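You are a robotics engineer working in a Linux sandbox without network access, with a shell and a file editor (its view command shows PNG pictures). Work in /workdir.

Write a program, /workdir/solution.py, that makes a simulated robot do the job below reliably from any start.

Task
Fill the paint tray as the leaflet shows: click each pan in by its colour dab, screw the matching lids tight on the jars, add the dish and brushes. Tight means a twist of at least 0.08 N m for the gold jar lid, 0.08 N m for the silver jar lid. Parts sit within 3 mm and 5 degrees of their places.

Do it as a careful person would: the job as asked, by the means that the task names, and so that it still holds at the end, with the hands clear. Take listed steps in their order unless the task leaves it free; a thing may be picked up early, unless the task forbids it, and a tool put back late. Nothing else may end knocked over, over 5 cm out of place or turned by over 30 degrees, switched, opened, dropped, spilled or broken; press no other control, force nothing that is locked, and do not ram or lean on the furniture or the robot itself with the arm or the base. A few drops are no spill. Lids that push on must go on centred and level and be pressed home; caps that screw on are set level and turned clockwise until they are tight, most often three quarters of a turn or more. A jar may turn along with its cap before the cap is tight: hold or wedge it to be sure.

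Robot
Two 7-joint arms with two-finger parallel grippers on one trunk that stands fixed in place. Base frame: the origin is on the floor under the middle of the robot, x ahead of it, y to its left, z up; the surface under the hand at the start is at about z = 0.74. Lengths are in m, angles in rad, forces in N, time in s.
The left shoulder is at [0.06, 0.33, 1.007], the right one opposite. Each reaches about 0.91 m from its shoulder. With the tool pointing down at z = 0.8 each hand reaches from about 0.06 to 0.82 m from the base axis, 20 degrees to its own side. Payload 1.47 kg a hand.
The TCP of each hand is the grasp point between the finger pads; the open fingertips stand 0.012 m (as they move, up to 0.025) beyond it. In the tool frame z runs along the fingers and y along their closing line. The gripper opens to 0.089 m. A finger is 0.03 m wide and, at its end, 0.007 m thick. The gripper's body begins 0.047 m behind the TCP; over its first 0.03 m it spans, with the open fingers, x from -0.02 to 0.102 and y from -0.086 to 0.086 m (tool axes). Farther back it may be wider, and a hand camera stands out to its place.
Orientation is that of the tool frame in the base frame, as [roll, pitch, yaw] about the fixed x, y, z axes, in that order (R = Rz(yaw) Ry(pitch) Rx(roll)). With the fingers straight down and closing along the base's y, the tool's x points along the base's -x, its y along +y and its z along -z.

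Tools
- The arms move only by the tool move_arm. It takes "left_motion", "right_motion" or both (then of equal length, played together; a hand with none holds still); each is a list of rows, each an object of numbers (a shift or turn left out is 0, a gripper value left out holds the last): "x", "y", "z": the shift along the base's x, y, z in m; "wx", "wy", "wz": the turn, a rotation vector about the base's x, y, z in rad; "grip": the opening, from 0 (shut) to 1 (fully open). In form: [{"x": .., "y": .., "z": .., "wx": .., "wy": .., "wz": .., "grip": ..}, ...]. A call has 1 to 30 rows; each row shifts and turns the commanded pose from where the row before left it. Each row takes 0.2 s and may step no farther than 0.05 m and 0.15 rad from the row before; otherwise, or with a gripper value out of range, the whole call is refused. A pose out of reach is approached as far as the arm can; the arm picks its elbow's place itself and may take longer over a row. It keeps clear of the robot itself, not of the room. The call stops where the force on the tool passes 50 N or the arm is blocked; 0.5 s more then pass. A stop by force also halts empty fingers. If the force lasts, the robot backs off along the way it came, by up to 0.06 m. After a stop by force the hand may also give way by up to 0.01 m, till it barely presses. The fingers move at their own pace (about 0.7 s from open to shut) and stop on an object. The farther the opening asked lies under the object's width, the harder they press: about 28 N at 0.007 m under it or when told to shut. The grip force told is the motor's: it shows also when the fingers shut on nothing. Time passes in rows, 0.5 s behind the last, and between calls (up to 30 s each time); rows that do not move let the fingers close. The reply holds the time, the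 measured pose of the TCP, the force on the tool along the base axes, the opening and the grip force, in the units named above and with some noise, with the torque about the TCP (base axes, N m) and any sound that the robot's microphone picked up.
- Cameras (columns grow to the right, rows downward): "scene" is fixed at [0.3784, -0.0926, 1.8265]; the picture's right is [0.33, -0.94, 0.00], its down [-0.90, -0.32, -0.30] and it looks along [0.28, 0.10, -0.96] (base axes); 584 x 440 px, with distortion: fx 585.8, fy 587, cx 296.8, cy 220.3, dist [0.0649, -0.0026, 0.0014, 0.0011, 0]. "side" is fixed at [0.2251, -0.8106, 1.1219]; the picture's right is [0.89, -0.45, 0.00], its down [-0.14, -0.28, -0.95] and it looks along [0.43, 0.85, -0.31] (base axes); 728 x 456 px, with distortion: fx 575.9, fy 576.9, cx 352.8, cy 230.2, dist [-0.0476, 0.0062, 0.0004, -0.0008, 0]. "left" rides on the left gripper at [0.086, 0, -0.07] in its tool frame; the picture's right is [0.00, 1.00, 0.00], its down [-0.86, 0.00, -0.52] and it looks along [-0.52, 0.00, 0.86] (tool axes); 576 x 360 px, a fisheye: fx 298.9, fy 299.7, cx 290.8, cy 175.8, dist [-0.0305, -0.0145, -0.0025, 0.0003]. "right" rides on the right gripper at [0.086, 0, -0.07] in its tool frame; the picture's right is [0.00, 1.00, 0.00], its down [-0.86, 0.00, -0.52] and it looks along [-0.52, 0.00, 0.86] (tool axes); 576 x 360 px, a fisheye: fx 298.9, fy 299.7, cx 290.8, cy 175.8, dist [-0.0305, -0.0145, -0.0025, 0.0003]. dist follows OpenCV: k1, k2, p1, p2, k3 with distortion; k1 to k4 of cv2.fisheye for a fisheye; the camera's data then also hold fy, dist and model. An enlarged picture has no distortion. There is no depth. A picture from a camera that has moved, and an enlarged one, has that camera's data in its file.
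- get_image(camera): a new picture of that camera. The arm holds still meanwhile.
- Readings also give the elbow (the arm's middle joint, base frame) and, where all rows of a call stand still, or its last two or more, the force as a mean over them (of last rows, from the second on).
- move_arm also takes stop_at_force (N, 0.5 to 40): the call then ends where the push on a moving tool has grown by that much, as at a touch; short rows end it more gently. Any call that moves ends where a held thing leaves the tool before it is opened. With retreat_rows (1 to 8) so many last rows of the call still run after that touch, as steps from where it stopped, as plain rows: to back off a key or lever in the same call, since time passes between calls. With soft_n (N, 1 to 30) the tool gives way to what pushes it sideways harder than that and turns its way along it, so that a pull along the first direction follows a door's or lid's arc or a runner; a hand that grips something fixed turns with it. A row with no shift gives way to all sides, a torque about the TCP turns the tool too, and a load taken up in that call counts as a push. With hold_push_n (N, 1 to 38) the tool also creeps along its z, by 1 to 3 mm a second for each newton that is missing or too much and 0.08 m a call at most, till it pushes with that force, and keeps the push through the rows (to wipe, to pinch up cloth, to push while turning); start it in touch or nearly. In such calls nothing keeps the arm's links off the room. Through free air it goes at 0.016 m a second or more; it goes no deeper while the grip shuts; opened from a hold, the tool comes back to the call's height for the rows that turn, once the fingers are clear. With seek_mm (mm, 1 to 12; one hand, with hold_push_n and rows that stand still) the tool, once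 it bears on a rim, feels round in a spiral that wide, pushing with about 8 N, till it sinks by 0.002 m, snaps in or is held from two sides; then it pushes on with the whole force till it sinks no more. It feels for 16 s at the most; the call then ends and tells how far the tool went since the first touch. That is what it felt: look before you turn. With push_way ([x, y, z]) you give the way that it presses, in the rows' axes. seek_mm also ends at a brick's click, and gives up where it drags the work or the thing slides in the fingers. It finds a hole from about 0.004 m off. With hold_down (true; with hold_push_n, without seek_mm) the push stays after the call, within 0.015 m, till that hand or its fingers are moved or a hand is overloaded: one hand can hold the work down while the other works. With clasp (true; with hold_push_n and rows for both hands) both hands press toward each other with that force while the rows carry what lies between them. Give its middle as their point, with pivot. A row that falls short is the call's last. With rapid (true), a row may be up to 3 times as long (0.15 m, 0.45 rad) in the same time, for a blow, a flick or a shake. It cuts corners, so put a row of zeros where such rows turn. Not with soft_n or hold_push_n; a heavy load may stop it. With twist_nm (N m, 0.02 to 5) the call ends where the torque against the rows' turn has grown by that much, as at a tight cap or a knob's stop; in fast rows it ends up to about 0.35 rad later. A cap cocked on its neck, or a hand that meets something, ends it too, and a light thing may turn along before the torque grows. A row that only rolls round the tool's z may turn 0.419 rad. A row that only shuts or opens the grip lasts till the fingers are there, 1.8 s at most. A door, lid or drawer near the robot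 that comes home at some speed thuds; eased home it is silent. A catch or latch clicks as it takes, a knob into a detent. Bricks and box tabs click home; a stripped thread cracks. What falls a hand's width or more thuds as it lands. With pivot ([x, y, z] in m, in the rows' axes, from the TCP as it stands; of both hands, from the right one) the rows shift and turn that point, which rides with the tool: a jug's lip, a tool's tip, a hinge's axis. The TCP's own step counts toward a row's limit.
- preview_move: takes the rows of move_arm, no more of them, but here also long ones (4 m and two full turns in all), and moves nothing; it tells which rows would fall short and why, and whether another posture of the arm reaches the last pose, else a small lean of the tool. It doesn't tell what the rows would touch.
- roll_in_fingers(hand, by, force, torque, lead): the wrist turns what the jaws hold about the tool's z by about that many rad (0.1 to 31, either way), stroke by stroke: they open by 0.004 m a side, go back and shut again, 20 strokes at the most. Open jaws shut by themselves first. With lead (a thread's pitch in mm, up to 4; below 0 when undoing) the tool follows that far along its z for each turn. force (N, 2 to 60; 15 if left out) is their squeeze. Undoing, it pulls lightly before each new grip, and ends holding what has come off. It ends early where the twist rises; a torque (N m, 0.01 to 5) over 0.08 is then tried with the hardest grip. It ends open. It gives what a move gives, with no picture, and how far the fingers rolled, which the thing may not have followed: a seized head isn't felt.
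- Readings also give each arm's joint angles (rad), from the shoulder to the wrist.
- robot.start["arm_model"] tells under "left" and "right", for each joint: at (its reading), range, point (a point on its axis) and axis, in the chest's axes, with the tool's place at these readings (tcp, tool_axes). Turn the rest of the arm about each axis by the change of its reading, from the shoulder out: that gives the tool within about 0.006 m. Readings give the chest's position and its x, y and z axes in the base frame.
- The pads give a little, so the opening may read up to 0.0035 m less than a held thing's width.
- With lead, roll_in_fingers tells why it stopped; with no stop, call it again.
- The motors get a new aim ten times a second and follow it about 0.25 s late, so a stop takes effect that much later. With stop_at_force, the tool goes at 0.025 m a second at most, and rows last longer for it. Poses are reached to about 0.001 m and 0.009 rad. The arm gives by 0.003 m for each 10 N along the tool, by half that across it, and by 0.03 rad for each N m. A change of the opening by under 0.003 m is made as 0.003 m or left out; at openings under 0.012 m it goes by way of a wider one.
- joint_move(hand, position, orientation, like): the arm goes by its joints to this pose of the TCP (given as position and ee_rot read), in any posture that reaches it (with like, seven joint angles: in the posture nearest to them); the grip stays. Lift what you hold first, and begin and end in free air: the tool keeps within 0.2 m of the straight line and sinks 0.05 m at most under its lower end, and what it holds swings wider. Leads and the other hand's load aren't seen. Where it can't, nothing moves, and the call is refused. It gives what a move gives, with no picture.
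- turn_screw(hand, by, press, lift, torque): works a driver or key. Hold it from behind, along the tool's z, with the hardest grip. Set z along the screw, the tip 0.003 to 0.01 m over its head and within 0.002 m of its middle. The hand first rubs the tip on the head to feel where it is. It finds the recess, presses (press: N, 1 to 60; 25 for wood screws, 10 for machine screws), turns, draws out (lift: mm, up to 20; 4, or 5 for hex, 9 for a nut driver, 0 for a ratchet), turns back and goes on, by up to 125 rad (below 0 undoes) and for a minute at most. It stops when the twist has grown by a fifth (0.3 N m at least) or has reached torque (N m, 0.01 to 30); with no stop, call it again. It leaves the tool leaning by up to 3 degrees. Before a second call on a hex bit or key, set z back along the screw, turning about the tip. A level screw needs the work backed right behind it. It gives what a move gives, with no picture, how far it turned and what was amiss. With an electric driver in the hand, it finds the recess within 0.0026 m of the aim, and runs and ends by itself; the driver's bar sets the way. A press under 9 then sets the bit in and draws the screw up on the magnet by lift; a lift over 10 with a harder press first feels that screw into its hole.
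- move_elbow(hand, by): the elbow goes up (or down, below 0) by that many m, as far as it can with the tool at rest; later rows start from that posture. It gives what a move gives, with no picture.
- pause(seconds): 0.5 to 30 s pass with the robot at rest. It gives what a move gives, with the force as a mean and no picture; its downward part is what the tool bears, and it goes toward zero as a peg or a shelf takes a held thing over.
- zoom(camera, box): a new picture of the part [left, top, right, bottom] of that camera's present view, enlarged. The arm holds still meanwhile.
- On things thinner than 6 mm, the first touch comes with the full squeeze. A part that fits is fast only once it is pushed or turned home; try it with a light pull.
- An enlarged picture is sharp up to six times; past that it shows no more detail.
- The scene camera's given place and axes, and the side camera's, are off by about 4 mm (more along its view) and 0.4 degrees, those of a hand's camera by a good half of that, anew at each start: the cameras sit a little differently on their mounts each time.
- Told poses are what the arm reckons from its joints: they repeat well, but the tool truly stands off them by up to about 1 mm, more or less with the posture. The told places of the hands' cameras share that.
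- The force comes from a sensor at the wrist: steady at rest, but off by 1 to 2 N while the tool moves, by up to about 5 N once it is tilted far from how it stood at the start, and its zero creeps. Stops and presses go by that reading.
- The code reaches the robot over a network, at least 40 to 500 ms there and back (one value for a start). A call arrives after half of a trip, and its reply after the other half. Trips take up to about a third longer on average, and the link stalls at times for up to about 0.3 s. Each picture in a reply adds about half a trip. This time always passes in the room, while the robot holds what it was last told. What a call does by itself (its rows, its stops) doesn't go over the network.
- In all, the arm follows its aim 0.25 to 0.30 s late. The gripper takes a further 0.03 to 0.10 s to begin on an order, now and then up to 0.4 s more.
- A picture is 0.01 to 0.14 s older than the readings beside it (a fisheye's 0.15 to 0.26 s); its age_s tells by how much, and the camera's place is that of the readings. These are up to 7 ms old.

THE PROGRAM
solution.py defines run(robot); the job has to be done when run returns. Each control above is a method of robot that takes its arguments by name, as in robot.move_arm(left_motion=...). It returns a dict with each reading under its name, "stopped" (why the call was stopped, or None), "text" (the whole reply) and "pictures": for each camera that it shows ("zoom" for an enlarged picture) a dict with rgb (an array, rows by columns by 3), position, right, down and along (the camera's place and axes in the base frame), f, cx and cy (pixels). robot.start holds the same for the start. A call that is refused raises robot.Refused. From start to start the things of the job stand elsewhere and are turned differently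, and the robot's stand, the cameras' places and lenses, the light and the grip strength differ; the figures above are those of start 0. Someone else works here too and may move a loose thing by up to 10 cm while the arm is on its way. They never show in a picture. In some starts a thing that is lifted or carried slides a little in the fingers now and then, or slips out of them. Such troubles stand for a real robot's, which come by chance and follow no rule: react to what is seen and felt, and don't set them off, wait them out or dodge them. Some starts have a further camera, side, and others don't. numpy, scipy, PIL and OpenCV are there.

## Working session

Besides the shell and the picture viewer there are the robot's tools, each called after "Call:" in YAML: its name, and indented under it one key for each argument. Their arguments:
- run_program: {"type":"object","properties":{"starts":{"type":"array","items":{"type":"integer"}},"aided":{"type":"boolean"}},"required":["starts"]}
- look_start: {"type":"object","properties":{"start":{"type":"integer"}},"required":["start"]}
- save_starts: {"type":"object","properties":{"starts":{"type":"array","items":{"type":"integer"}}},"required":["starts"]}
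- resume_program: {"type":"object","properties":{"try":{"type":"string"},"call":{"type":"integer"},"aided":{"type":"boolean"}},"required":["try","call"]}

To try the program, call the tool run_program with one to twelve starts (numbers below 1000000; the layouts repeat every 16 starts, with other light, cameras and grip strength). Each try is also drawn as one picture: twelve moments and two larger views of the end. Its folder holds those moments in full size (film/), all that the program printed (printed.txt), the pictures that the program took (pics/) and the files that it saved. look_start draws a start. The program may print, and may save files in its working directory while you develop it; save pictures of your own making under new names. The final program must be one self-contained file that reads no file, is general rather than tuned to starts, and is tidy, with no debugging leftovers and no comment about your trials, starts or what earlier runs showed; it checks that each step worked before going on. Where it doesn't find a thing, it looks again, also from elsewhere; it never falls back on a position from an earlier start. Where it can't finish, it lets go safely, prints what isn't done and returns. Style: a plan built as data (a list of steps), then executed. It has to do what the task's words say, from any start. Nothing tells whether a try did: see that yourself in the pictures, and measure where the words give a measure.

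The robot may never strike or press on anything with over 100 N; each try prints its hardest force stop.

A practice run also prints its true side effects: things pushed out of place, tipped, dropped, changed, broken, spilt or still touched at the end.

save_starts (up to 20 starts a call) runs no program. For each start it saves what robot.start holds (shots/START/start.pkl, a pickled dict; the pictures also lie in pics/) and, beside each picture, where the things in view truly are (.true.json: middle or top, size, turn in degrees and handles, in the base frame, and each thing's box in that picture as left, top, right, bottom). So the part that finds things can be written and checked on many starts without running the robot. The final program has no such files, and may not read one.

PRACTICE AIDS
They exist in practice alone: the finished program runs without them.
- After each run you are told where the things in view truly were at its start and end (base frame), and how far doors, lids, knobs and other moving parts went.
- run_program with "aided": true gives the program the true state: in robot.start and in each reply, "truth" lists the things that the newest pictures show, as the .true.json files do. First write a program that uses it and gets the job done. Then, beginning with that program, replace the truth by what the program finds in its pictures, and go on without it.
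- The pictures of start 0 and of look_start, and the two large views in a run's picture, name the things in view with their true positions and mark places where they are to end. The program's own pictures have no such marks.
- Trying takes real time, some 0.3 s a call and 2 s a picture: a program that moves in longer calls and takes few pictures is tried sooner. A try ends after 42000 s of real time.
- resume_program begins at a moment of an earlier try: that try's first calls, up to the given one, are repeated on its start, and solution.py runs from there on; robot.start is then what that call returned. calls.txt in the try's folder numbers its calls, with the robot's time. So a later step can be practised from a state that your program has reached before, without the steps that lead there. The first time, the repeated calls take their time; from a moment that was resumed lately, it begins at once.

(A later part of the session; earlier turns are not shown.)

Call:
run_program:
  starts: [0]

```text
start 0: the program ran to its end; ended at 280 s after 171 calls; force stops 2, the hardest at 64 N; side effects: none; picture: runs/010_start0/film.png
truly, at the start (base frame, m): paint tray middle [0.594, 0.064, 0.755], turned -14.0 degrees; gold wax jar middle [0.613, -0.283, 0.757], turned -38.0 degrees; silver wax jar middle [0.561, -0.186, 0.757], turned -102.0 degrees; mixing dish middle [0.619, -0.393, 0.748], turned -113.0 degrees; blue paintbrush middle [0.739, -0.24, 0.756], turned -90.0 degrees; blue paintbrush middle [0.781, -0.24, 0.756], turned -90.0 degrees; white paint pan middle [0.681, 0.463, 0.746], turned 61.0 degrees; yellow paint pan middle [0.606, 0.416, 0.746], turned 44.0 degrees; orange paint pan middle [0.652, 0.339, 0.746], turned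 5.0 degrees; red paint pan middle [0.645, 0.233, 0.746], turned 12.0 degrees; pink paint pan middle [0.841, 0.321, 0.746], turned 113.0 degrees; purple paint pan middle [0.487, 0.299, 0.746], turned -77.0 degrees; blue paint pan middle [0.699, 0.293, 0.746], turned 175.0 degrees; teal paint pan middle [0.576, 0.324, 0.746], turned 56.0 degrees; green paint pan middle [0.724, 0.231, 0.746], turned 59.0 degrees; brown paint pan middle [0.545, 0.384, 0.746], turned -144.0 degrees
truly, at the end (base frame, m): paint tray middle [0.595, 0.065, 0.755], turned -15.0 degrees; gold wax jar middle [0.613, -0.283, 0.757], turned -38.0 degrees; silver wax jar middle [0.561, -0.186, 0.757], turned -102.0 degrees; mixing dish middle [0.619, -0.393, 0.748], turned -113.0 degrees; blue paintbrush middle [0.739, -0.24, 0.756], turned -90.0 degrees; blue paintbrush middle [0.781, -0.24, 0.756], turned -90.0 degrees; white paint pan middle [0.489, 0.143, 0.762], turned -15.0 degrees; yellow paint pan middle [0.515, 0.136, 0.762], turned -15.0 degrees; orange paint pan middle [0.54, 0.129, 0.762], turned -15.0 degrees; red paint pan middle [0.565, 0.123, 0.762], turned -15.0 degrees; pink paint pan middle [0.841, 0.321, 0.746], turned 113.0 degrees; purple paint pan middle [0.59, 0.116, 0.762], turned 165.0 degrees; blue paint pan middle [0.615, 0.11, 0.762], turned 166.0 degrees; teal paint pan middle [0.476, 0.09, 0.763], turned -15.0 degrees; green paint pan middle [0.515, 0.081, 0.768], turned -52.0 degrees; brown paint pan middle [0.532, 0.076, 0.764], turned 165.0 degrees
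```

```bash
cd /workdir && ls && cat runs/010_start0/log.txt | cut -c1-260 | head -150
```

```text
ba.py
ba2.py
ba3.py
build.sh
dev0.py
dev1.py
explore_head.py
mont.py
mount0r.npy
pics
pk.py
runs
shots
solution.py
src
start0
truth.py
v
  c1 5.7 move r n=25  [0.2192, -0.5212, 1.0742] [-3.14, -0.002, 0.503] F [0.0, 0.0, 0.2] Tz 0.0 w 0.0888 0.1 j7 -1.122 el 1.2411
  c2 8.8 move l n=12  [0.5431, 0.1067, 0.8395] [-3.138, -0.004, 1.768] F [-0.2, -0.2, -0.2] Tz 0.0 w 0.0888 0.0 j7 2.623 el 1.2298
  c3 pic left
[0.59551538 0.06377651 0.7543368 ] 0.7549846875540782 0.8920800696257616
  c4 12.5 move l n=12  [0.5813, 0.0967, 0.8755] [3.136, 0.004, 0.279] F [-0.1, 0.0, 0.0] Tz 0.0 w 0.0888 0.1 j7 1.211 el 1.187
  c5 pic left
[0.59328512 0.06349243 0.75467555] 0.8011306632013174 0.9077798861480076
  c6 16.2 move l n=12  [0.5351, 0.0783, 0.8401] [-3.141, 0.0, -1.29] F [-0.1, -0.1, -0.2] Tz 0.0 w 0.0888 0.0 j7 -0.141 el 1.1492
  c7 pic left
[0.59308295 0.06578745 0.75365771] 0.8054630839211566 0.9414723365340649
  c8 19.8 move l n=12  [0.5992, 0.0832, 0.8556] [-3.14, -0.002, -2.73] F [-0.1, 0.3, -0.5] Tz 0.0 w 0.0888 0.1 j7 -1.684 el 1.1111
  c9 pic left
[0.59553055 0.0659097  0.75402939] 0.7758940343585159 0.9554759467758445
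[-0.00026305  0.00080283 -0.00247736  0.00497455 -0.00331895  0.00075582
 -0.00017981  0.00112831 -0.00062326] 0.0001091989651229957
  c10 26.9 move l n=29  [0.6822, 0.4624, 0.7948] [3.141, 0.003, 1.065] F [-0.2, 0.2, 0.2] Tz 0.0 w 0.0424 0.0 j7 1.306 el 1.1289
  c11 pic left
pan 0 [0.68034933 0.46305847 0.74      ] 0.6725850077877965 0.7482993197278912
  c12 28.3 move l n=2  [0.6813, 0.463, 0.7811] [3.14, 0.003, 1.056] F [-0.1, 0.3, -0.2] Tz 0.0 w 0.0424 0.0 j7 1.309 el 1.1218
  c13 29.6 move l n=3 {'stop_at_force': 4} [0.6809, 0.4625, 0.7691] [-3.142, 0.003, 1.056] F [0.3, 0.4, -0.4] Tz 0.0 w 0.0424 0.0 j7 1.314 el 1.1169
  c14 30.8 move l n=1  [0.6808, 0.4626, 0.7692] [3.14, 0.003, 1.056] F [0.2, 0.4, -0.4] Tz 0.0 w 0.03 28.2 j7 1.314 el 1.1169
  c15 34.3 move l n=14  [0.4874, 0.1402, 0.7996] [-3.141, 0.002, -0.246] F [0.1, 0.0, 0.0] Tz 0.0 w 0.03 27.2 j7 0.885 el 1.18
  c16 pic left
held [ 0.    0.14 -0.1 ] [ 0.    -0.077  0.   ] 0.7937743190661478
tray [-0.05  0.15  0.34] 0.8479029798102169 0.9455040871934605
  c17 35.8 move l n=2  [0.4873, 0.141, 0.7929] [-3.141, 0.003, -0.245] F [0.1, -0.1, -0.1] Tz 0.0 w 0.03 27.8 j7 0.892 el 1.178
over pan in well [-0.18  0.03  7.36]
  c18 37.6 move l n=6 {'stop_at_force': 3} [0.4875, 0.1402, 0.7864] [-3.141, 0.003, -0.245] F [0.4, 0.0, 0.1] Tz 0.0 w 0.03 27.9 j7 0.897 el 1.1761 stop 6 (left hand): FORCE
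touch pan in well [ 0.21 -0.7   0.86]
  c19 39.2 move l n=11 {'stop_at_force': 10} [0.4876, 0.1403, 0.7864] [-3.141, 0.003, -0.245] F [0.0, 0.1, 0.6] Tz 0.0 w 0.03 28.0 j7 0.895 el 1.177 stop 4 (left hand): FORCE
push 10 pan in well [ 0.28 -0.57  0.86]
  c20 41.2 move l n=11 {'stop_at_force': 20} [0.4876, 0.1403, 0.7864] [-3.14, 0.0, -0.248] F [-0.6, 0.6, 1.5] Tz 0.0 w 0.03 28.3 j7 0.892 el 1.1779 stop 7 (left hand): FORCE
push 20 pan in well [ 0.37 -0.55  0.86]
  c21 43.8 move l n=11 {'stop_at_force': 30} [0.4874, 0.1408, 0.7849] [-3.136, -0.002, -0.248] F [-0.4, 1.1, 1.3] Tz -0.01 w 0.03 28.4 j7 0.892 el 1.18 heard: snap stop 9 (left hand): FORCE
push 30 pan in well [ 0.11  0.01 -0.64]
  c22 46.6 move l n=11 {'stop_at_force': 39} [0.4876, 0.1405, 0.7841] [-3.133, -0.002, -0.246] F [-1.1, 1.3, 1.6] Tz 0.04 w 0.03 27.4 j7 0.892 el 1.1821 stop 11 (left hand): FORCE
push 39 pan in well [ 0.38 -0.15 -1.44]
  c23 47.9 move l n=5 {'stop_at_force': 2} [0.4876, 0.1406, 0.784] [-3.136, -0.004, -0.246] F [-0.1, -0.3, 0.0] Tz -0.01 w 0.03 27.8 j7 0.892 el 1.183 stop 3 (left hand): FORCE
pull pan in well [ 0.41 -0.14 -1.54]
  c24 49.1 move l n=7 {'stop_at_force': 3} [0.4875, 0.1406, 0.784] [-3.136, -0.005, -0.248] F [-0.3, -0.3, 0.2] Tz -0.1 w 0.03 27.7 j7 0.89 el 1.183 stop 3 (left hand): FORCE
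back pan in well [ 0.34 -0.16 -1.54]
  c25 50.2 move l n=1  [0.4876, 0.1407, 0.784] [3.141, 0.002, -0.241] F [-0.2, 0.0, 0.2] Tz 0.0 w 0.038 0.1 j7 0.89 el 1.182
  c26 51.4 move l n=2  [0.4879, 0.1413, 0.8144] [3.141, 0.002, -0.241] F [0.1, -0.1, -0.1] Tz 0.0 w 0.038 0.0 j7 0.853 el 1.1951
  c27 pic left
  c28 54.6 move l n=11  [0.6059, 0.4165, 0.7949] [3.14, -0.006, 0.766] F [-0.4, 0.1, 0.2] Tz 0.0 w 0.042 0.1 j7 1.182 el 1.175
  c29 pic left
pan 1 [0.60618716 0.41593253 0.74      ] 0.7600110419125127 0.8503401360544217
  c30 56.0 move l n=2  [0.6065, 0.4162, 0.7811] [-3.14, 0.0, 0.764] F [0.1, -0.1, 0.2] Tz 0.0 w 0.042 0.3 j7 1.185 el 1.1689
  c31 57.4 move l n=3 {'stop_at_force': 4} [0.6064, 0.4161, 0.7686] [-3.14, 0.002, 0.764] F [-0.4, -0.3, 0.1] Tz 0.0 w 0.042 0.1 j7 1.194 el 1.1639
  c32 58.7 move l n=1  [0.6063, 0.4162, 0.7687] [-3.14, 0.0, 0.764] F [-0.5, -0.2, -0.1] Tz 0.0 w 0.03 28.0 j7 1.194 el 1.1642
  c33 61.8 move l n=12  [0.5123, 0.1345, 0.7983] [-3.136, -0.002, -0.246] F [-0.1, -0.2, 0.1] Tz 0.0 w 0.03 27.7 j7 0.843 el 1.18
  c34 pic left
held [0.   0.77 0.38] [0.    0.034 0.   ] 0.757847533632287
tray [-0.09  0.68  0.46] 0.8958624060786832 0.9105793450881612
  c35 63.3 move l n=2  [0.5135, 0.1348, 0.7922] [-3.136, -0.002, -0.245] F [-0.3, 0.0, -0.3] Tz 0.0 w 0.03 28.1 j7 0.855 el 1.173
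over pan in well [ 0.38 -0.3   7.04]
  c36 65.2 move l n=6 {'stop_at_force': 3} [0.5135, 0.1347, 0.786] [-3.136, -0.002, -0.245] F [-0.3, 0.0, 0.3] Tz 0.0 w 0.03 27.7 j7 0.86 el 1.1711 stop 6 (left hand): FORCE
touch pan in well [ 0.4  -0.4   0.84]
  c37 66.7 move l n=11 {'stop_at_force': 10} [0.5135, 0.1345, 0.786] [-3.136, -0.002, -0.245] F [-0.5, 0.3, 0.6] Tz 0.0 w 0.03 27.8 j7 0.859 el 1.1721 stop 4 (left hand): FORCE
push 10 pan in well [ 0.45 -0.59  0.84]
  c38 68.5 move l n=11 {'stop_at_force': 20} [0.5136, 0.1347, 0.786] [3.14, 0.003, -0.248] F [-0.9, 0.5, 1.1] Tz 0.0 w 0.03 28.1 j7 0.846 el 1.172 stop 6 (left hand): FORCE
push 20 pan in well [ 0.35 -0.58  0.84]
  c39 71.0 move l n=11 {'stop_at_force': 30} [0.5133, 0.135, 0.7849] [3.141, 0.002, -0.248] F [-0.1, 0.1, 0.6] Tz 0.01 w 0.03 27.5 j7 0.846 el 1.1741 heard: snap stop 9 (left hand): FORCE
push 30 pan in well [ 0.02 -0.33 -0.26]
  c40 73.8 move l n=11 {'stop_at_force': 39} [0.5136, 0.1354, 0.7841] [-3.138, 0.0, -0.248] F [-0.7, 0.8, 1.0] Tz -0.02 w 0.03 28.2 j7 0.843 el 1.1761 stop 11 (left hand): FORCE
push 39 pan in well [ 0.27  0.25 -1.06]
  c41 75.2 move l n=5 {'stop_at_force': 2} [0.5135, 0.1353, 0.7841] [-3.138, 0.0, -0.248] F [-0.9, 0.4, -0.8] Tz 0.06 w 0.03 27.6 j7 0.843 el 1.1761 stop 4 (left hand): FORCE
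pull pan in well [ 0.2   0.13 -1.06]
  c42 76.4 move l n=7 {'stop_at_force': 3} [0.5135, 0.1353, 0.7841] [-3.138, 0.0, -0.248] F [-0.4, -0.2, -0.2] Tz 0.05 w 0.03 27.6 j7 0.843 el 1.177 stop 2 (left hand): FORCE
back pan in well [ 0.2   0.13 -1.06]
  c43 77.5 move l n=1  [0.5139, 0.1346, 0.7842] [-3.138, 0.0, -0.248] F [-0.4, 0.2, -0.1] Tz 0.0 w 0.038 0.0 j7 0.843 el 1.1759
  c44 78.6 move l n=2  [0.5139, 0.1351, 0.8142] [-3.138, 0.0, -0.248] F [-0.3, -0.3, 0.1] Tz 0.0 w 0.038 0.0 j7 0.812 el 1.1899
  c45 pic left
  c46 81.6 move l n=10  [0.6519, 0.3388, 0.7946] [3.138, 0.002, 0.086] F [0.0, 0.2, 0.1] Tz 0.0 w 0.042 0.0 j7 0.62 el 1.143
  c47 pic left
pan 2 [0.65118302 0.33938271 0.74      ] 0.7123902965251088 0.8571428571428571
  c48 83.0 move l n=2  [0.6506, 0.3392, 0.7806] [3.138, 0.0, 0.094] F [-0.3, 0.0, -0.2] Tz 0.01 w 0.042 0.0 j7 0.634 el 1.139
  c49 84.3 move l n=3 {'stop_at_force': 4} [0.6509, 0.3386, 0.769] [3.138, 0.0, 0.093] F [-0.3, 0.2, 0.1] Tz 0.01 w 0.042 0.0 j7 0.639 el 1.1343
  c50 85.5 move l n=1  [0.6509, 0.3387, 0.7692] [3.138, 0.0, 0.093] F [-0.2, 0.0, 0.2] Tz 0.01 w 0.03 28.3 j7 0.639 el 1.1343
  c51 88.2 move l n=10  [0.5375, 0.1283, 0.799] [3.141, -0.002, -0.248] F [-0.1, 0.1, 0.2] Tz 0.0 w 0.03 27.3 j7 0.801 el 1.1729
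  c52 pic left
held [ 0.   -0.45  0.49] [ 0.     0.033 -0.   ] 0.7601809954751131
tray [0.22 0.07 0.65] 0.8292253923105463 0.8706411698537683
  c53 89.7 move l n=2  [0.5388, 0.1296, 0.7929] [3.141, -0.002, -0.246] F [0.0, 0.1, -0.2] Tz 0.0 w 0.03 27.9 j7 0.801 el 1.171
over pan in well [0.32 0.21 7.05]
  c54 91.5 move l n=6 {'stop_at_force': 3} [0.5383, 0.1297, 0.7864] [-3.141, -0.002, -0.255] F [0.1, -0.6, 0.1] Tz 0.0 w 0.03 27.7 j7 0.798 el 1.168 stop 6 (left hand): FORCE
touch pan in well [-0.19  0.21  0.55]
  c55 93.1 move l n=11 {'stop_at_force': 10} [0.5382, 0.1296, 0.7864] [-3.141, -0.002, -0.255] F [-0.2, 0.0, 0.9] Tz 0.01 w 0.03 28.4 j7 0.796 el 1.169 stop 4 (left hand): FORCE
push 10 pan in well [-0.26  0.09  0.55]
  c56 95.0 move l n=11 {'stop_at_force': 20} [0.5381, 0.1295, 0.7852] [-3.142, 0.0, -0.252] F [-0.5, 0.7, -0.7] Tz 0.0 w 0.03 27.5 j7 0.798 el 1.1699 heard: snap stop 7 (left hand): FORCE
push 20 pan in well [-0.39 -0.06 -0.65]
  c57 97.5 move l n=11 {'stop_at_force': 30} [0.5382, 0.1295, 0.785] [-3.14, 0.0, -0.25] F [-3.1, 0.6, 1.0] Tz 0.06 w 0.03 27.3 j7 0.796 el 1.1709 stop 9 (left hand): FORCE
push 30 pan in well [-0.3   0.03 -0.85]
  c58 100.4 move l n=11 {'stop_at_force': 39} [0.5387, 0.1291, 0.7841] [-3.135, -0.002, -0.251] F [-1.3, 0.7, 0.8] Tz 0.03 w 0.03 28.3 j7 0.796 el 1.1729 stop 11 (left hand): FORCE
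push 39 pan in well [ 0.35 -0.09 -1.75]
  c59 101.7 move l n=5 {'stop_at_force': 2} [0.5388, 0.1292, 0.7841] [-3.135, -0.002, -0.251] F [-0.2, 0.0, -0.3] Tz 0.05 w 0.03 27.7 j7 0.796 el 1.1729 stop 3 (left hand): FORCE
pull pan in well [ 0.42  0.03 -1.75]
  c60 103.2 move l n=7 {'stop_at_force': 3} [0.5388, 0.1292, 0.7841] [-3.135, 0.0, -0.249] F [0.3, -0.4, 0.0] Tz 0.09 w 0.03 28.1 j7 0.794 el 1.174 stop 4 (left hand): FORCE
back pan in well [ 0.36  0.03 -1.75]
  c61 104.3 move l n=1  [0.5389, 0.1293, 0.7841] [3.136, 0.002, -0.25] F [0.0, -0.1, 0.0] Tz 0.0 w 0.038 0.1 j7 0.785 el 1.1721
  c62 105.3 move l n=2  [0.5384, 0.1298, 0.8143] [3.141, 0.0, -0.251] F [-0.1, -0.2, -0.3] Tz 0.0 w 0.038 0.1 j7 0.759 el 1.1869
  c63 pic left
  c64 107.7 move l n=7  [0.6454, 0.2323, 0.7946] [3.141, 0.003, 0.21] F [0.2, 0.0, 0.2] Tz -0.01 w 0.042 0.0 j7 0.899 el 1.151
  c65 pic left
pan 3 [0.64422686 0.23334661 0.74      ] 0.7555948777587378 0.8469387755102041
  c66 109.2 move l n=2  [0.6442, 0.233, 0.7805] [-3.142, 0.002, 0.199] F [0.4, -0.1, -0.1] Tz 0.0 w 0.042 0.0 j7 0.897 el 1.147
  c67 110.5 move l n=3 {'stop_at_force': 4} [0.6443, 0.233, 0.7692] [-3.142, 0.002, 0.201] F [0.3, -0.2, -0.4] Tz 0.0 w 0.042 0.0 j7 0.902 el 1.1421
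  c68 111.6 move l n=1  [0.6442, 0.2331, 0.7692] [-3.142, 0.002, 0.201] F [0.2, 0.0, -0.4] Tz 0.0 w 0.03 28.7 j7 0.902 el 1.1421
  c69 114.0 move l n=8  [0.5637, 0.1229, 0.7985] [-3.141, 0.0, -0.251] F [-0.2, -0.7, 0.1] Tz 0.0 w 0.03 27.9 j7 0.74 el 1.17
  c70 pic left
held [0.   0.18 0.73] [-0.     0.027  0.   ] 0.759090909090909
tray [-0.29  0.8   0.56] 0.8462715099134318 0.9009009009009009
  c71 115.5 move l n=2  [0.5652, 0.1232, 0.793] [-3.141, 0.0, -0.249] F [0.1, -0.1, 0.1] Tz 0.0 w 0.03 27.6 j7 0.74 el 1.1671
over pan in well [ 1.45 -0.23  7.24]
  c72 117.3 move l n=6 {'stop_at_force': 3} [0.5645, 0.1233, 0.7865] [-3.141, 0.0, -0.249] F [-0.1, 0.0, 0.3] Tz 0.0 w 0.03 27.9 j7 0.745 el 1.1649 stop 6 (left hand): FORCE
touch pan in well [ 0.75 -0.31  0.74]
  c73 118.8 move l n=11 {'stop_at_force': 10} [0.5644, 0.123, 0.7862] [-3.141, 0.0, -0.249] F [-0.1, -0.3, 0.2] Tz -0.01 w 0.03 27.7 j7 0.744 el 1.1649 stop 4 (left hand): FORCE
push 10 pan in well [ 0.72 -0.63  0.44]
  c74 120.8 move l n=11 {'stop_at_force': 20} [0.5645, 0.123, 0.7862] [-3.14, 0.002, -0.253] F [-0.4, 0.4, 1.1] Tz -0.01 w 0.03 27.6 j7 0.738 el 1.1661 stop 6 (left hand): FORCE
push 20 pan in well [ 0.76 -0.57  0.44]
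  c75 123.2 move l n=11 {'stop_at_force': 30} [0.5642, 0.1231, 0.7849] [-3.14, 0.002, -0.253] F [-2.5, -0.1, 2.0] Tz 0.01 w 0.03 28.2 j7 0.737 el 1.1669 heard: snap stop 9 (left hand): FORCE
push 30 pan in well [ 0.45 -0.55 -0.86]
  c76 126.3 move l n=11 {'stop_at_force': 39} [0.5648, 0.1229, 0.7841] [-3.138, 0.0, -0.253] F [-3.5, 0.8, 4.0] Tz 0.03 w 0.03 27.9 j7 0.733 el 1.1691 stop 11 (left hand): FORCE
push 39 pan in well [ 1.14 -0.54 -1.66]
  c77 127.8 move l n=5 {'stop_at_force': 2} [0.5649, 0.1229, 0.7841] [-3.138, 0.002, -0.251] F [-0.2, -0.5, -0.1] Tz 0.07 w 0.03 27.8 j7 0.735 el 1.1689 stop 4 (left hand): FORCE
pull pan in well [ 1.17 -0.51 -1.66]
  c78 129.2 move l n=7 {'stop_at_force': 3} [0.5648, 0.1229, 0.7841] [-3.138, 0.0, -0.253] F [0.0, -0.5, 0.0] Tz 0.01 w 0.03 28.3 j7 0.733 el 1.1689 stop 4 (left hand): FORCE
back pan in well [ 1.14 -0.54 -1.66]
  c79 130.2 move l n=1  [0.5648, 0.1229, 0.784] [-3.138, 0.0, -0.253] F [0.2, -0.4, 0.0] Tz 0.0 w 0.038 0.1 j7 0.733 el 1.1689
  c80 131.4 move l n=2  [0.5649, 0.1231, 0.8146] [-3.138, 0.0, -0.253] F [-0.1, -0.2, 0.1] Tz 0.0 w 0.038 0.1 j7 0.703 el 1.183
  c81 pic left
  c82 135.9 move l n=18  [0.4863, 0.2987, 0.7951] [3.138, 0.0, 1.796] F [-0.1, -0.1, -0.1] Tz 0.0 w 0.042 0.1 j7 2.241 el 1.2741
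  c83 pic left
pan 4 [0.48719518 0.29937702 0.74      ] 0.8190575600189559 0.8333333333333334
  c84 137.4 move l n=2  [0.4871, 0.2986, 0.7814] [3.138, 0.0, 1.796] F [0.2, -0.1, -0.3] Tz 0.0 w 0.042 0.0 j7 2.279 el 1.268
  c85 138.7 move l n=3 {'stop_at_force': 4} [0.4874, 0.2996, 0.7692] [3.138, 0.0, 1.796] F [-0.3, 0.0, 0.0] Tz 0.0 w 0.042 0.1 j7 2.309 el 1.2629
  c86 139.8 move l n=1  [0.4873, 0.2997, 0.7695] [3.142, 0.0, 1.796] F [0.6, -0.4, 0.3] Tz 0.0 w 0.03 28.0 j7 2.306 el 1.2629
  c87 144.3 move l n=19  [0.5894, 0.1174, 0.7999] [-3.14, -0.002, -0.25] F [0.0, 0.2, -0.2] Tz 0.0 w 0.03 28.0 j7 0.695 el 1.163
  c88 pic left
held [-0.   -0.71  1.29] [ 0.    -0.017 -0.   ] 0.7751937984496124
tray [0.44 0.15 0.61] 0.7992351870218684 0.9125615763546798
  c89 145.8 move l n=2  [0.5897, 0.1165, 0.7935] [-3.14, -0.002, -0.257] F [-0.1, 0.2, 0.0] Tz 0.0 w 0.03 27.8 j7 0.691 el 1.16
over pan in well [-0.08 -0.78  7.39]
  c90 148.1 move l n=6 {'stop_at_force': 3} [0.5901, 0.1164, 0.7856] [-3.14, -0.002, -0.257] F [0.3, -0.3, -0.3] Tz -0.01 w 0.03 28.1 j7 0.695 el 1.157 stop 6 (left hand): FORCE
touch pan in well [ 0.33 -0.77 -0.51]
  c91 149.8 move l n=11 {'stop_at_force': 10} [0.5903, 0.116, 0.7856] [-3.14, -0.002, -0.257] F [-0.1, -0.3, 0.3] Tz 0.0 w 0.03 28.2 j7 0.693 el 1.1569 stop 5 (left hand): FORCE
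push 10 pan in well [ 0.63 -1.11 -0.51]
  c92 152.0 move l n=11 {'stop_at_force': 20} [0.5908, 0.1162, 0.7855] [-3.14, -0.002, -0.257] F [-0.5, 0.4, 1.0] Tz 0.01 w 0.03 27.6 j7 0.689 el 1.158 stop 8 (left hand): FORCE
push 20 pan in well [ 1.06 -0.79 -0.61]
  c93 154.8 move l n=11 {'stop_at_force': 30} [0.5908, 0.1165, 0.7854] [-3.14, -0.002, -0.257] F [-0.4, 0.1, 0.8] Tz 0.0 w 0.03 28.0 j7 0.684 el 1.1601 stop 11 (left hand): FORCE
```

```bash
cd /workdir && cat src/a_geom.py src/b_view.py
```

```text
import cv2
import numpy as np
from scipy import ndimage
from scipy.optimize import least_squares, linear_sum_assignment
from scipy.spatial.transform import Rotation as Rot

MM = 0.001
UP = np.array([0.0, 0.0, 1.0])


# ---------------------------------------------------------------- geometry

def wrap(angle, period=2 * np.pi):
    return (angle + period / 2) % period - period / 2


def heading(angle):
    return np.array([np.cos(angle), np.sin(angle), 0.0])


class Pose:
    """A rigid placement: rotation matrix R and origin p."""

    def __init__(self, p=(0, 0, 0), R=np.eye(3)):
        self.p, self.R = np.array(p, float), np.array(R, float)

    @staticmethod
    def flat(x, y, z, yaw=0.0):
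        c, s = np.cos(yaw), np.sin(yaw)
        return Pose((x, y, z), [[c, -s, 0], [s, c, 0], [0, 0, 1]])

    @staticmethod
    def twist(v):
        return Pose(v[:3], Rot.from_rotvec(v[3:]).as_matrix())

    def __mul__(self, other):
        return Pose(self(other.p), self.R @ other.R)

    def __call__(self, points):
        return np.asarray(points) @ self.R.T + self.p

    def inv(self):
        return Pose(-self.p @ self.R, self.R.T)

    def shifted(self, shift):
        return Pose(self.p + shift, self.R)

    @property
    def yaw(self):
        return np.arctan2(self.R[1, 0], self.R[0, 0])

    @property
    def lean(self):
        return np.arccos(min(1.0, abs(self.R[2, 2])))


def prism(outline, *levels):
    """Corners (m) of an upright convex body, from its outline and heights in mm."""
    return np.array([[x, y, z] for z in levels for x, y in outline], float) * MM


def rect(x, y, sx, sy, radius=0.0):
    """Outline of a rectangle, with rounded corners if a radius is given."""
    arcs = np.radians([0, 22.5, 45, 67.5, 90]) if radius else [0.0]
    return [(x + i * (sx / 2 - radius) + radius * np.cos(a + k * np.pi / 2),
             y + j * (sy / 2 - radius) + radius * np.sin(a + k * np.pi / 2))
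            for k, (i, j) in enumerate([(1, 1), (-1, 1), (-1, -1), (1, -1)]) for a in arcs]


def circle(diameter):
    return [(diameter / 2 * np.cos(a), diameter / 2 * np.sin(a)) for a in np.arange(48) * np.pi / 24]


def frame(x, y, sx, sy, wall, *levels):
    """Four walls round an opening of sx by sy."""
    return [prism(rect(x + k * (sx + wall) / 2, y, wall, sy + 2 * wall), *levels) for k in (-1, 1)] + \
           [prism(rect(x, y + k * (sy + wall) / 2, sx + 2 * wall, wall), *levels) for k in (-1, 1)]


def hull(points):
    """Indices of the convex hull of points in a plane, counter-clockwise."""
    return cv2.convexHull((points[:, :2] / MM).astype(np.float32), returnPoints=False)[:, 0]


def outside(polygon, points):
    """How far each point lies outside a convex counter-clockwise polygon (below 0: inside)."""
    edge = np.roll(polygon, -1, 0) - polygon
    normal = np.c_[edge[:, 1], -edge[:, 0]] / (np.hypot(*edge.T)[:, None] + 1e-12)
    return (points[:, :2] @ normal.T - (polygon * normal).sum(1)).max(1)


def gap(a, b):
    """Clearance between two convex polygons (below 0: they overlap)."""
    def one_way(p, q):
        edge = np.roll(p, -1, 0) - p
        normal = np.c_[edge[:, 1], -edge[:, 0]] / (np.hypot(*edge.T)[:, None] + 1e-12)
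        return (q @ normal.T - (p * normal).sum(1)).min(0).max()
    return max(one_way(a, b), one_way(b, a))


def footprint(points):
    return points[hull(points), :2]


# ---------------------------------------------------------------- pictures

class View:
    """A picture with its camera; `blind` lists convex bodies that hide part of it."""

    def __init__(self, picture, mount=Pose(), blind=()):
        self.data = picture
        self.rgb = np.asarray(picture["rgb"], np.float32)
        self.smooth = cv2.GaussianBlur(self.rgb, (0, 0), 0.9)
        axes = np.array([picture["right"], picture["down"], picture["along"]], float).T
        self.told = Pose(picture["position"], Rot.from_matrix(axes).as_matrix())
        self.camera = self.told * mount
        self.blind = list(blind)

    def project(self, points, camera=None):
        data = self.data
        q = (camera or self.camera).inv()(points)
        a = q[..., :2] / np.maximum(q[..., 2:], 1e-3)
        r = np.linalg.norm(a, axis=-1, keepdims=True) + 1e-12
        if data.get("model") == "fisheye":
            k, t = data["dist"], np.arctan(r)
            a = a / r * t * (1 + k[0] * t ** 2 + k[1] * t ** 4 + k[2] * t ** 6 + k[3] * t ** 8)
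        elif data.get("dist") is not None:
            k, r2 = data["dist"], np.minimum(r, 1.2) ** 2
            shear = 2 * (a @ [k[3], k[2]])[..., None]
            a = a * (1 + k[0] * r2 + k[1] * r2 ** 2 + k[4] * r2 ** 3 + shear) + r2 * [k[3], k[2]]
        return a * [data["f"], data.get("fy", data["f"])] + [data["cx"], data["cy"]]

    def contains(self, uv, margin=2):
        h, w = self.rgb.shape[:2]
        return (uv >= margin).all(-1) & (uv[..., 0] < w - 1 - margin) & (uv[..., 1] < h - 1 - margin)

    def read(self, uv, sharp=False):
        grid = uv.reshape(len(uv), -1, 2).astype(np.float32)
        values = cv2.remap(self.rgb if sharp else self.smooth, grid[..., 0], grid[..., 1],
                           cv2.INTER_LINEAR, borderMode=cv2.BORDER_REPLICATE)
        return values.reshape(*uv.shape[:-1], 3)

    def cast(self, points, level=TABLE):
        """Where the lines of sight through points meet a level plane."""
        eye = self.camera.p
        return eye[:2] + (points[:, :2] - eye[:2]) * (eye[2] - level) / np.maximum(eye[2] - points[:, 2:], 2 * MM)

    def hidden(self, points, bodies, margin):
        spots, covered = self.cast(points), np.zeros(len(points), bool)
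        for body in bodies:
            covered |= outside(footprint(self.cast(body)), spots) < margin
        return covered

    def colour(self, points):
        """Median colour of the points that are in view."""
        uv = self.project(points)
        uv = uv[self.contains(uv) & ~self.hidden(points, self.blind, 0.0)]
        return np.median(self.read(uv), 0) if len(uv) else np.full(3, np.nan)


class Part:
    """A convex piece of a model. Parts of one group merge into one outline, and parts of a
    higher group lie in front of those of a lower one."""

    def __init__(self, corners, group=0, dark=False, weight=1.0):
        self.corners, self.group, self.dark, self.weight = corners, group, dark, weight


class Outline:
    """Points on the visible outlines of a model, and the edges that a picture shows near them."""

    def __init__(self, view, parts, pose, hide=(), step=1.5 * MM):
        self.view = view
        spots = [view.cast(pose(part.corners)) for part in parts]
        rings = [hull(s) for s in spots]
        points, tangents, owner, self.source = [], [], [], []
        for k, (part, ring) in enumerate(zip(parts, rings)):
            a, b = part.corners[ring], part.corners[np.roll(ring, -1)]
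            ends = np.r_[0, np.cumsum(np.linalg.norm(b - a, axis=1))]
            at = np.arange(step / 2, ends[-1], step)
            i = np.searchsorted(ends, at) - 1
            t = (at - ends[i]) / (ends[i + 1] - ends[i])
            points.append(a[i] + (b - a)[i] * t[:, None])
            tangents.append((b - a)[i] / (ends[i + 1] - ends[i])[:, None])
            owner.append(np.full(len(i), k))
            self.source.append(np.c_[owner[-1], ring[i], np.roll(ring, -1)[i], t])
        points, tangents, owner = np.vstack(points), np.vstack(tangents), np.concatenate(owner)
        world = pose(points)
        spot = view.cast(world)
        along = view.cast(pose(points + tangents * 0.1 * MM)) - spot
        beside = spot + np.c_[along[:, 1], -along[:, 0]] / (np.hypot(*along.T)[:, None] + 1e-12) * 0.5 * MM
        group = np.array([part.group for part in parts])[owner]
        keep = view.contains(view.project(world), 6) & ~view.hidden(world, [*view.blind, *hide], 1.2 * MM)
        keep &= np.array([part.weight > 0 for part in parts])[owner]
        for k, part in enumerate(parts):
            test = keep & (owner != k) & (group <= part.group)
            keep[test] = outside(spots[k][rings[k]], beside[test]) > 0.2 * MM
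        self.points, self.tangents, self.owner = points[keep], tangents[keep], owner[keep]
        self.source = np.vstack(self.source)[keep]
        self.dark = np.array([part.dark for part in parts])[self.owner]
        self.weight = np.array([part.weight for part in parts])[self.owner]

    def place(self, pose):
        """Pixels of the points, the outward normals there, and the pixels to a metre along these."""
        world = pose(self.points)
        uv = self.view.project(world)
        along = self.view.project(pose(self.points + self.tangents * 0.1 * MM)) - uv
        along /= np.hypot(*along.T)[:, None] + 1e-12
        scale = self.view.data["f"] / np.linalg.norm(world - self.view.camera.p, axis=1)
        return uv, np.c_[-along[:, 1], along[:, 0]], scale

    def slopes(self, uv, normal, reach):
        """Edge strength at each pixel from -reach to reach along the normals."""
        line = uv[:, None] + normal[:, None] * np.arange(-reach - 1, reach + 2)[:, None]
        side = np.c_[normal[:, 1], -normal[:, 0]][:, None]
        profile = sum(self.view.read(line + side * k) for k in (-1.5, 0, 1.5)) / 3
        slope = (profile[:, 2:] - profile[:, :-2]) / (profile[:, 1:-1].mean(2, keepdims=True) + 25) ** 0.5
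        return np.where(self.dark[:, None], np.maximum(slope.mean(2), 0), np.sqrt((slope ** 2).mean(2)))

    def match(self, pose, reach):
        """Finds the best edge within reach (m) of each point."""
        uv, self.normal, self.scale = self.place(pose)
        n = max(2, int(round(reach * np.median(self.scale)))) + 1
        slope = self.slopes(uv, self.normal, n)
        peak = (slope[:, 1:-1] >= slope[:, :-2]) & (slope[:, 1:-1] > slope[:, 2:])
        near = np.exp(-0.7 * (np.arange(1 - n, n) / n) ** 2)
        i = (np.sqrt(slope[:, 1:-1]) * peak * near).argmax(1) + 1
        row = np.arange(len(uv))
        before, top, after = slope[row, i - 1], slope[row, i], slope[row, i + 1]
        offset = i - n + np.clip((after - before) / (2 * np.maximum(2 * top - before - after, 1e-6)), -0.5, 0.5)
        self.edge = uv + self.normal * offset[:, None]
        self.strength = np.clip(top / EDGE_STRENGTH - 0.4, 0, 1) * peak[row, i - 1]

    def errors(self, pose, camera=None):
        """Distance (m) of each point from its edge."""
        uv = self.view.project(pose(self.points), camera)
        return ((uv - self.edge) * self.normal).sum(1) / self.scale

    def support(self, pose, within=0.35 * MM):
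        """Share of the outline that lies on an edge."""
        within = np.maximum(within, 0.9 / self.scale)
        good = (np.abs(self.errors(pose)) < within) & (self.strength > 0.2)
        return float(np.average(good, weights=self.weight))


def settle(residuals, start, spread, stiffness=None, rounds=4):
    """Robust least squares; residuals(x) gives errors and weights, stiffness holds x near zero."""
    x = np.array(start, float)
    hold = np.diag(np.zeros(len(x)) + 1e-9 if stiffness is None else np.square(stiffness))
    for _ in range(rounds):
        error, weight = residuals(x)
        slope = np.array([(residuals(x + d)[0] - error) / 1e-6 for d in np.eye(len(x)) * 1e-6]).T
        weight = weight / (1 + (error / spread) ** 2) ** 2
        x -= np.linalg.solve(slope.T @ (slope * weight[:, None]) + hold, slope.T @ (error * weight) + hold @ x)
    return x


def fit(view, parts, pose, free=(0, 1, 5), reaches=(3, 1.5, 0.8, 0.5), hide=(), step=1.5 * MM, stiffness=None):
    """Lays a model on a picture by moving it along its free axes (x, y, z, then turns about them).
    Returns the pose and the share of the outline that the picture bears out."""
    basis, x = np.eye(6)[list(free)], np.zeros(len(free))
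    stiffness = np.full(len(free), 1e-3) if stiffness is None else stiffness
    for reach in reaches:
        outline = Outline(view, parts, pose * Pose.twist(x @ basis), hide, step)
        if len(outline.points) < 12:
            return pose, 0.0
        outline.match(pose * Pose.twist(x @ basis), reach * MM)
        spread = max(reach * MM * 0.7, 1.0 / np.median(outline.scale))
        x = settle(lambda v: (outline.errors(pose * Pose.twist(v @ basis)), outline.strength * outline.weight),
                   x, spread, stiffness)
    found = pose * Pose.twist(x @ basis)
    return found, outline.support(found)


def search(view, parts, pose, span, pitch, turns=(0.0,), hide=(), count=300):
    """The pose, on a level grid round the given one, whose outline lies best on the picture's edges."""
    scale = view.data["f"] / np.linalg.norm(pose.p - view.camera.p)
    blur = max(0.6, 0.55 * pitch * scale)
    soft = cv2.GaussianBlur(view.rgb, (0, 0), blur)
    gain = (blur + 0.8) / (soft.mean(2, keepdims=True) + 25) ** 0.5
    gx, gy = (cv2.Sobel(soft, cv2.CV_32F, dx, 1 - dx, ksize=1) * gain for dx in (1, 0))
    tensor = np.dstack([(gx * gx).mean(2), 2 * (gx * gy).mean(2), (gy * gy).mean(2)])
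    signed = np.dstack([gx.mean(2), gy.mean(2)])
    line = np.arange(-round(span / pitch), round(span / pitch) + 1) * pitch
    shifts = np.array([(x, y, 0) for x in line for y in line])
    best = (-1.0, pose)
    for turn in turns:
        trial = pose * Pose.flat(0, 0, 0, turn)
        outline = Outline(view, parts, trial, hide)
        if len(outline.points) < 12:
            continue
        some = slice(None, None, max(1, len(outline.points) // count))
        nx, ny = outline.place(trial)[1][some].T
        uv = view.project(trial(outline.points[some]) + shifts[:, None]).astype(np.float32)
        t, s = (cv2.remap(m, uv[..., 0], uv[..., 1], cv2.INTER_LINEAR) for m in (tensor, signed))
        any_way = np.sqrt(np.maximum(t[..., 0] * nx * nx + t[..., 1] * nx * ny + t[..., 2] * ny * ny, 0))
        slope = np.where(outline.dark[some], s[..., 0] * nx + s[..., 1] * ny, any_way)
        score = np.average(np.tanh(slope / (4 * EDGE_STRENGTH)), 1, outline.weight[some])
        best = max(best, (score.max(), trial.shifted(shifts[score.argmax()])), key=lambda b: b[0])
    return best[1], best[0]
```

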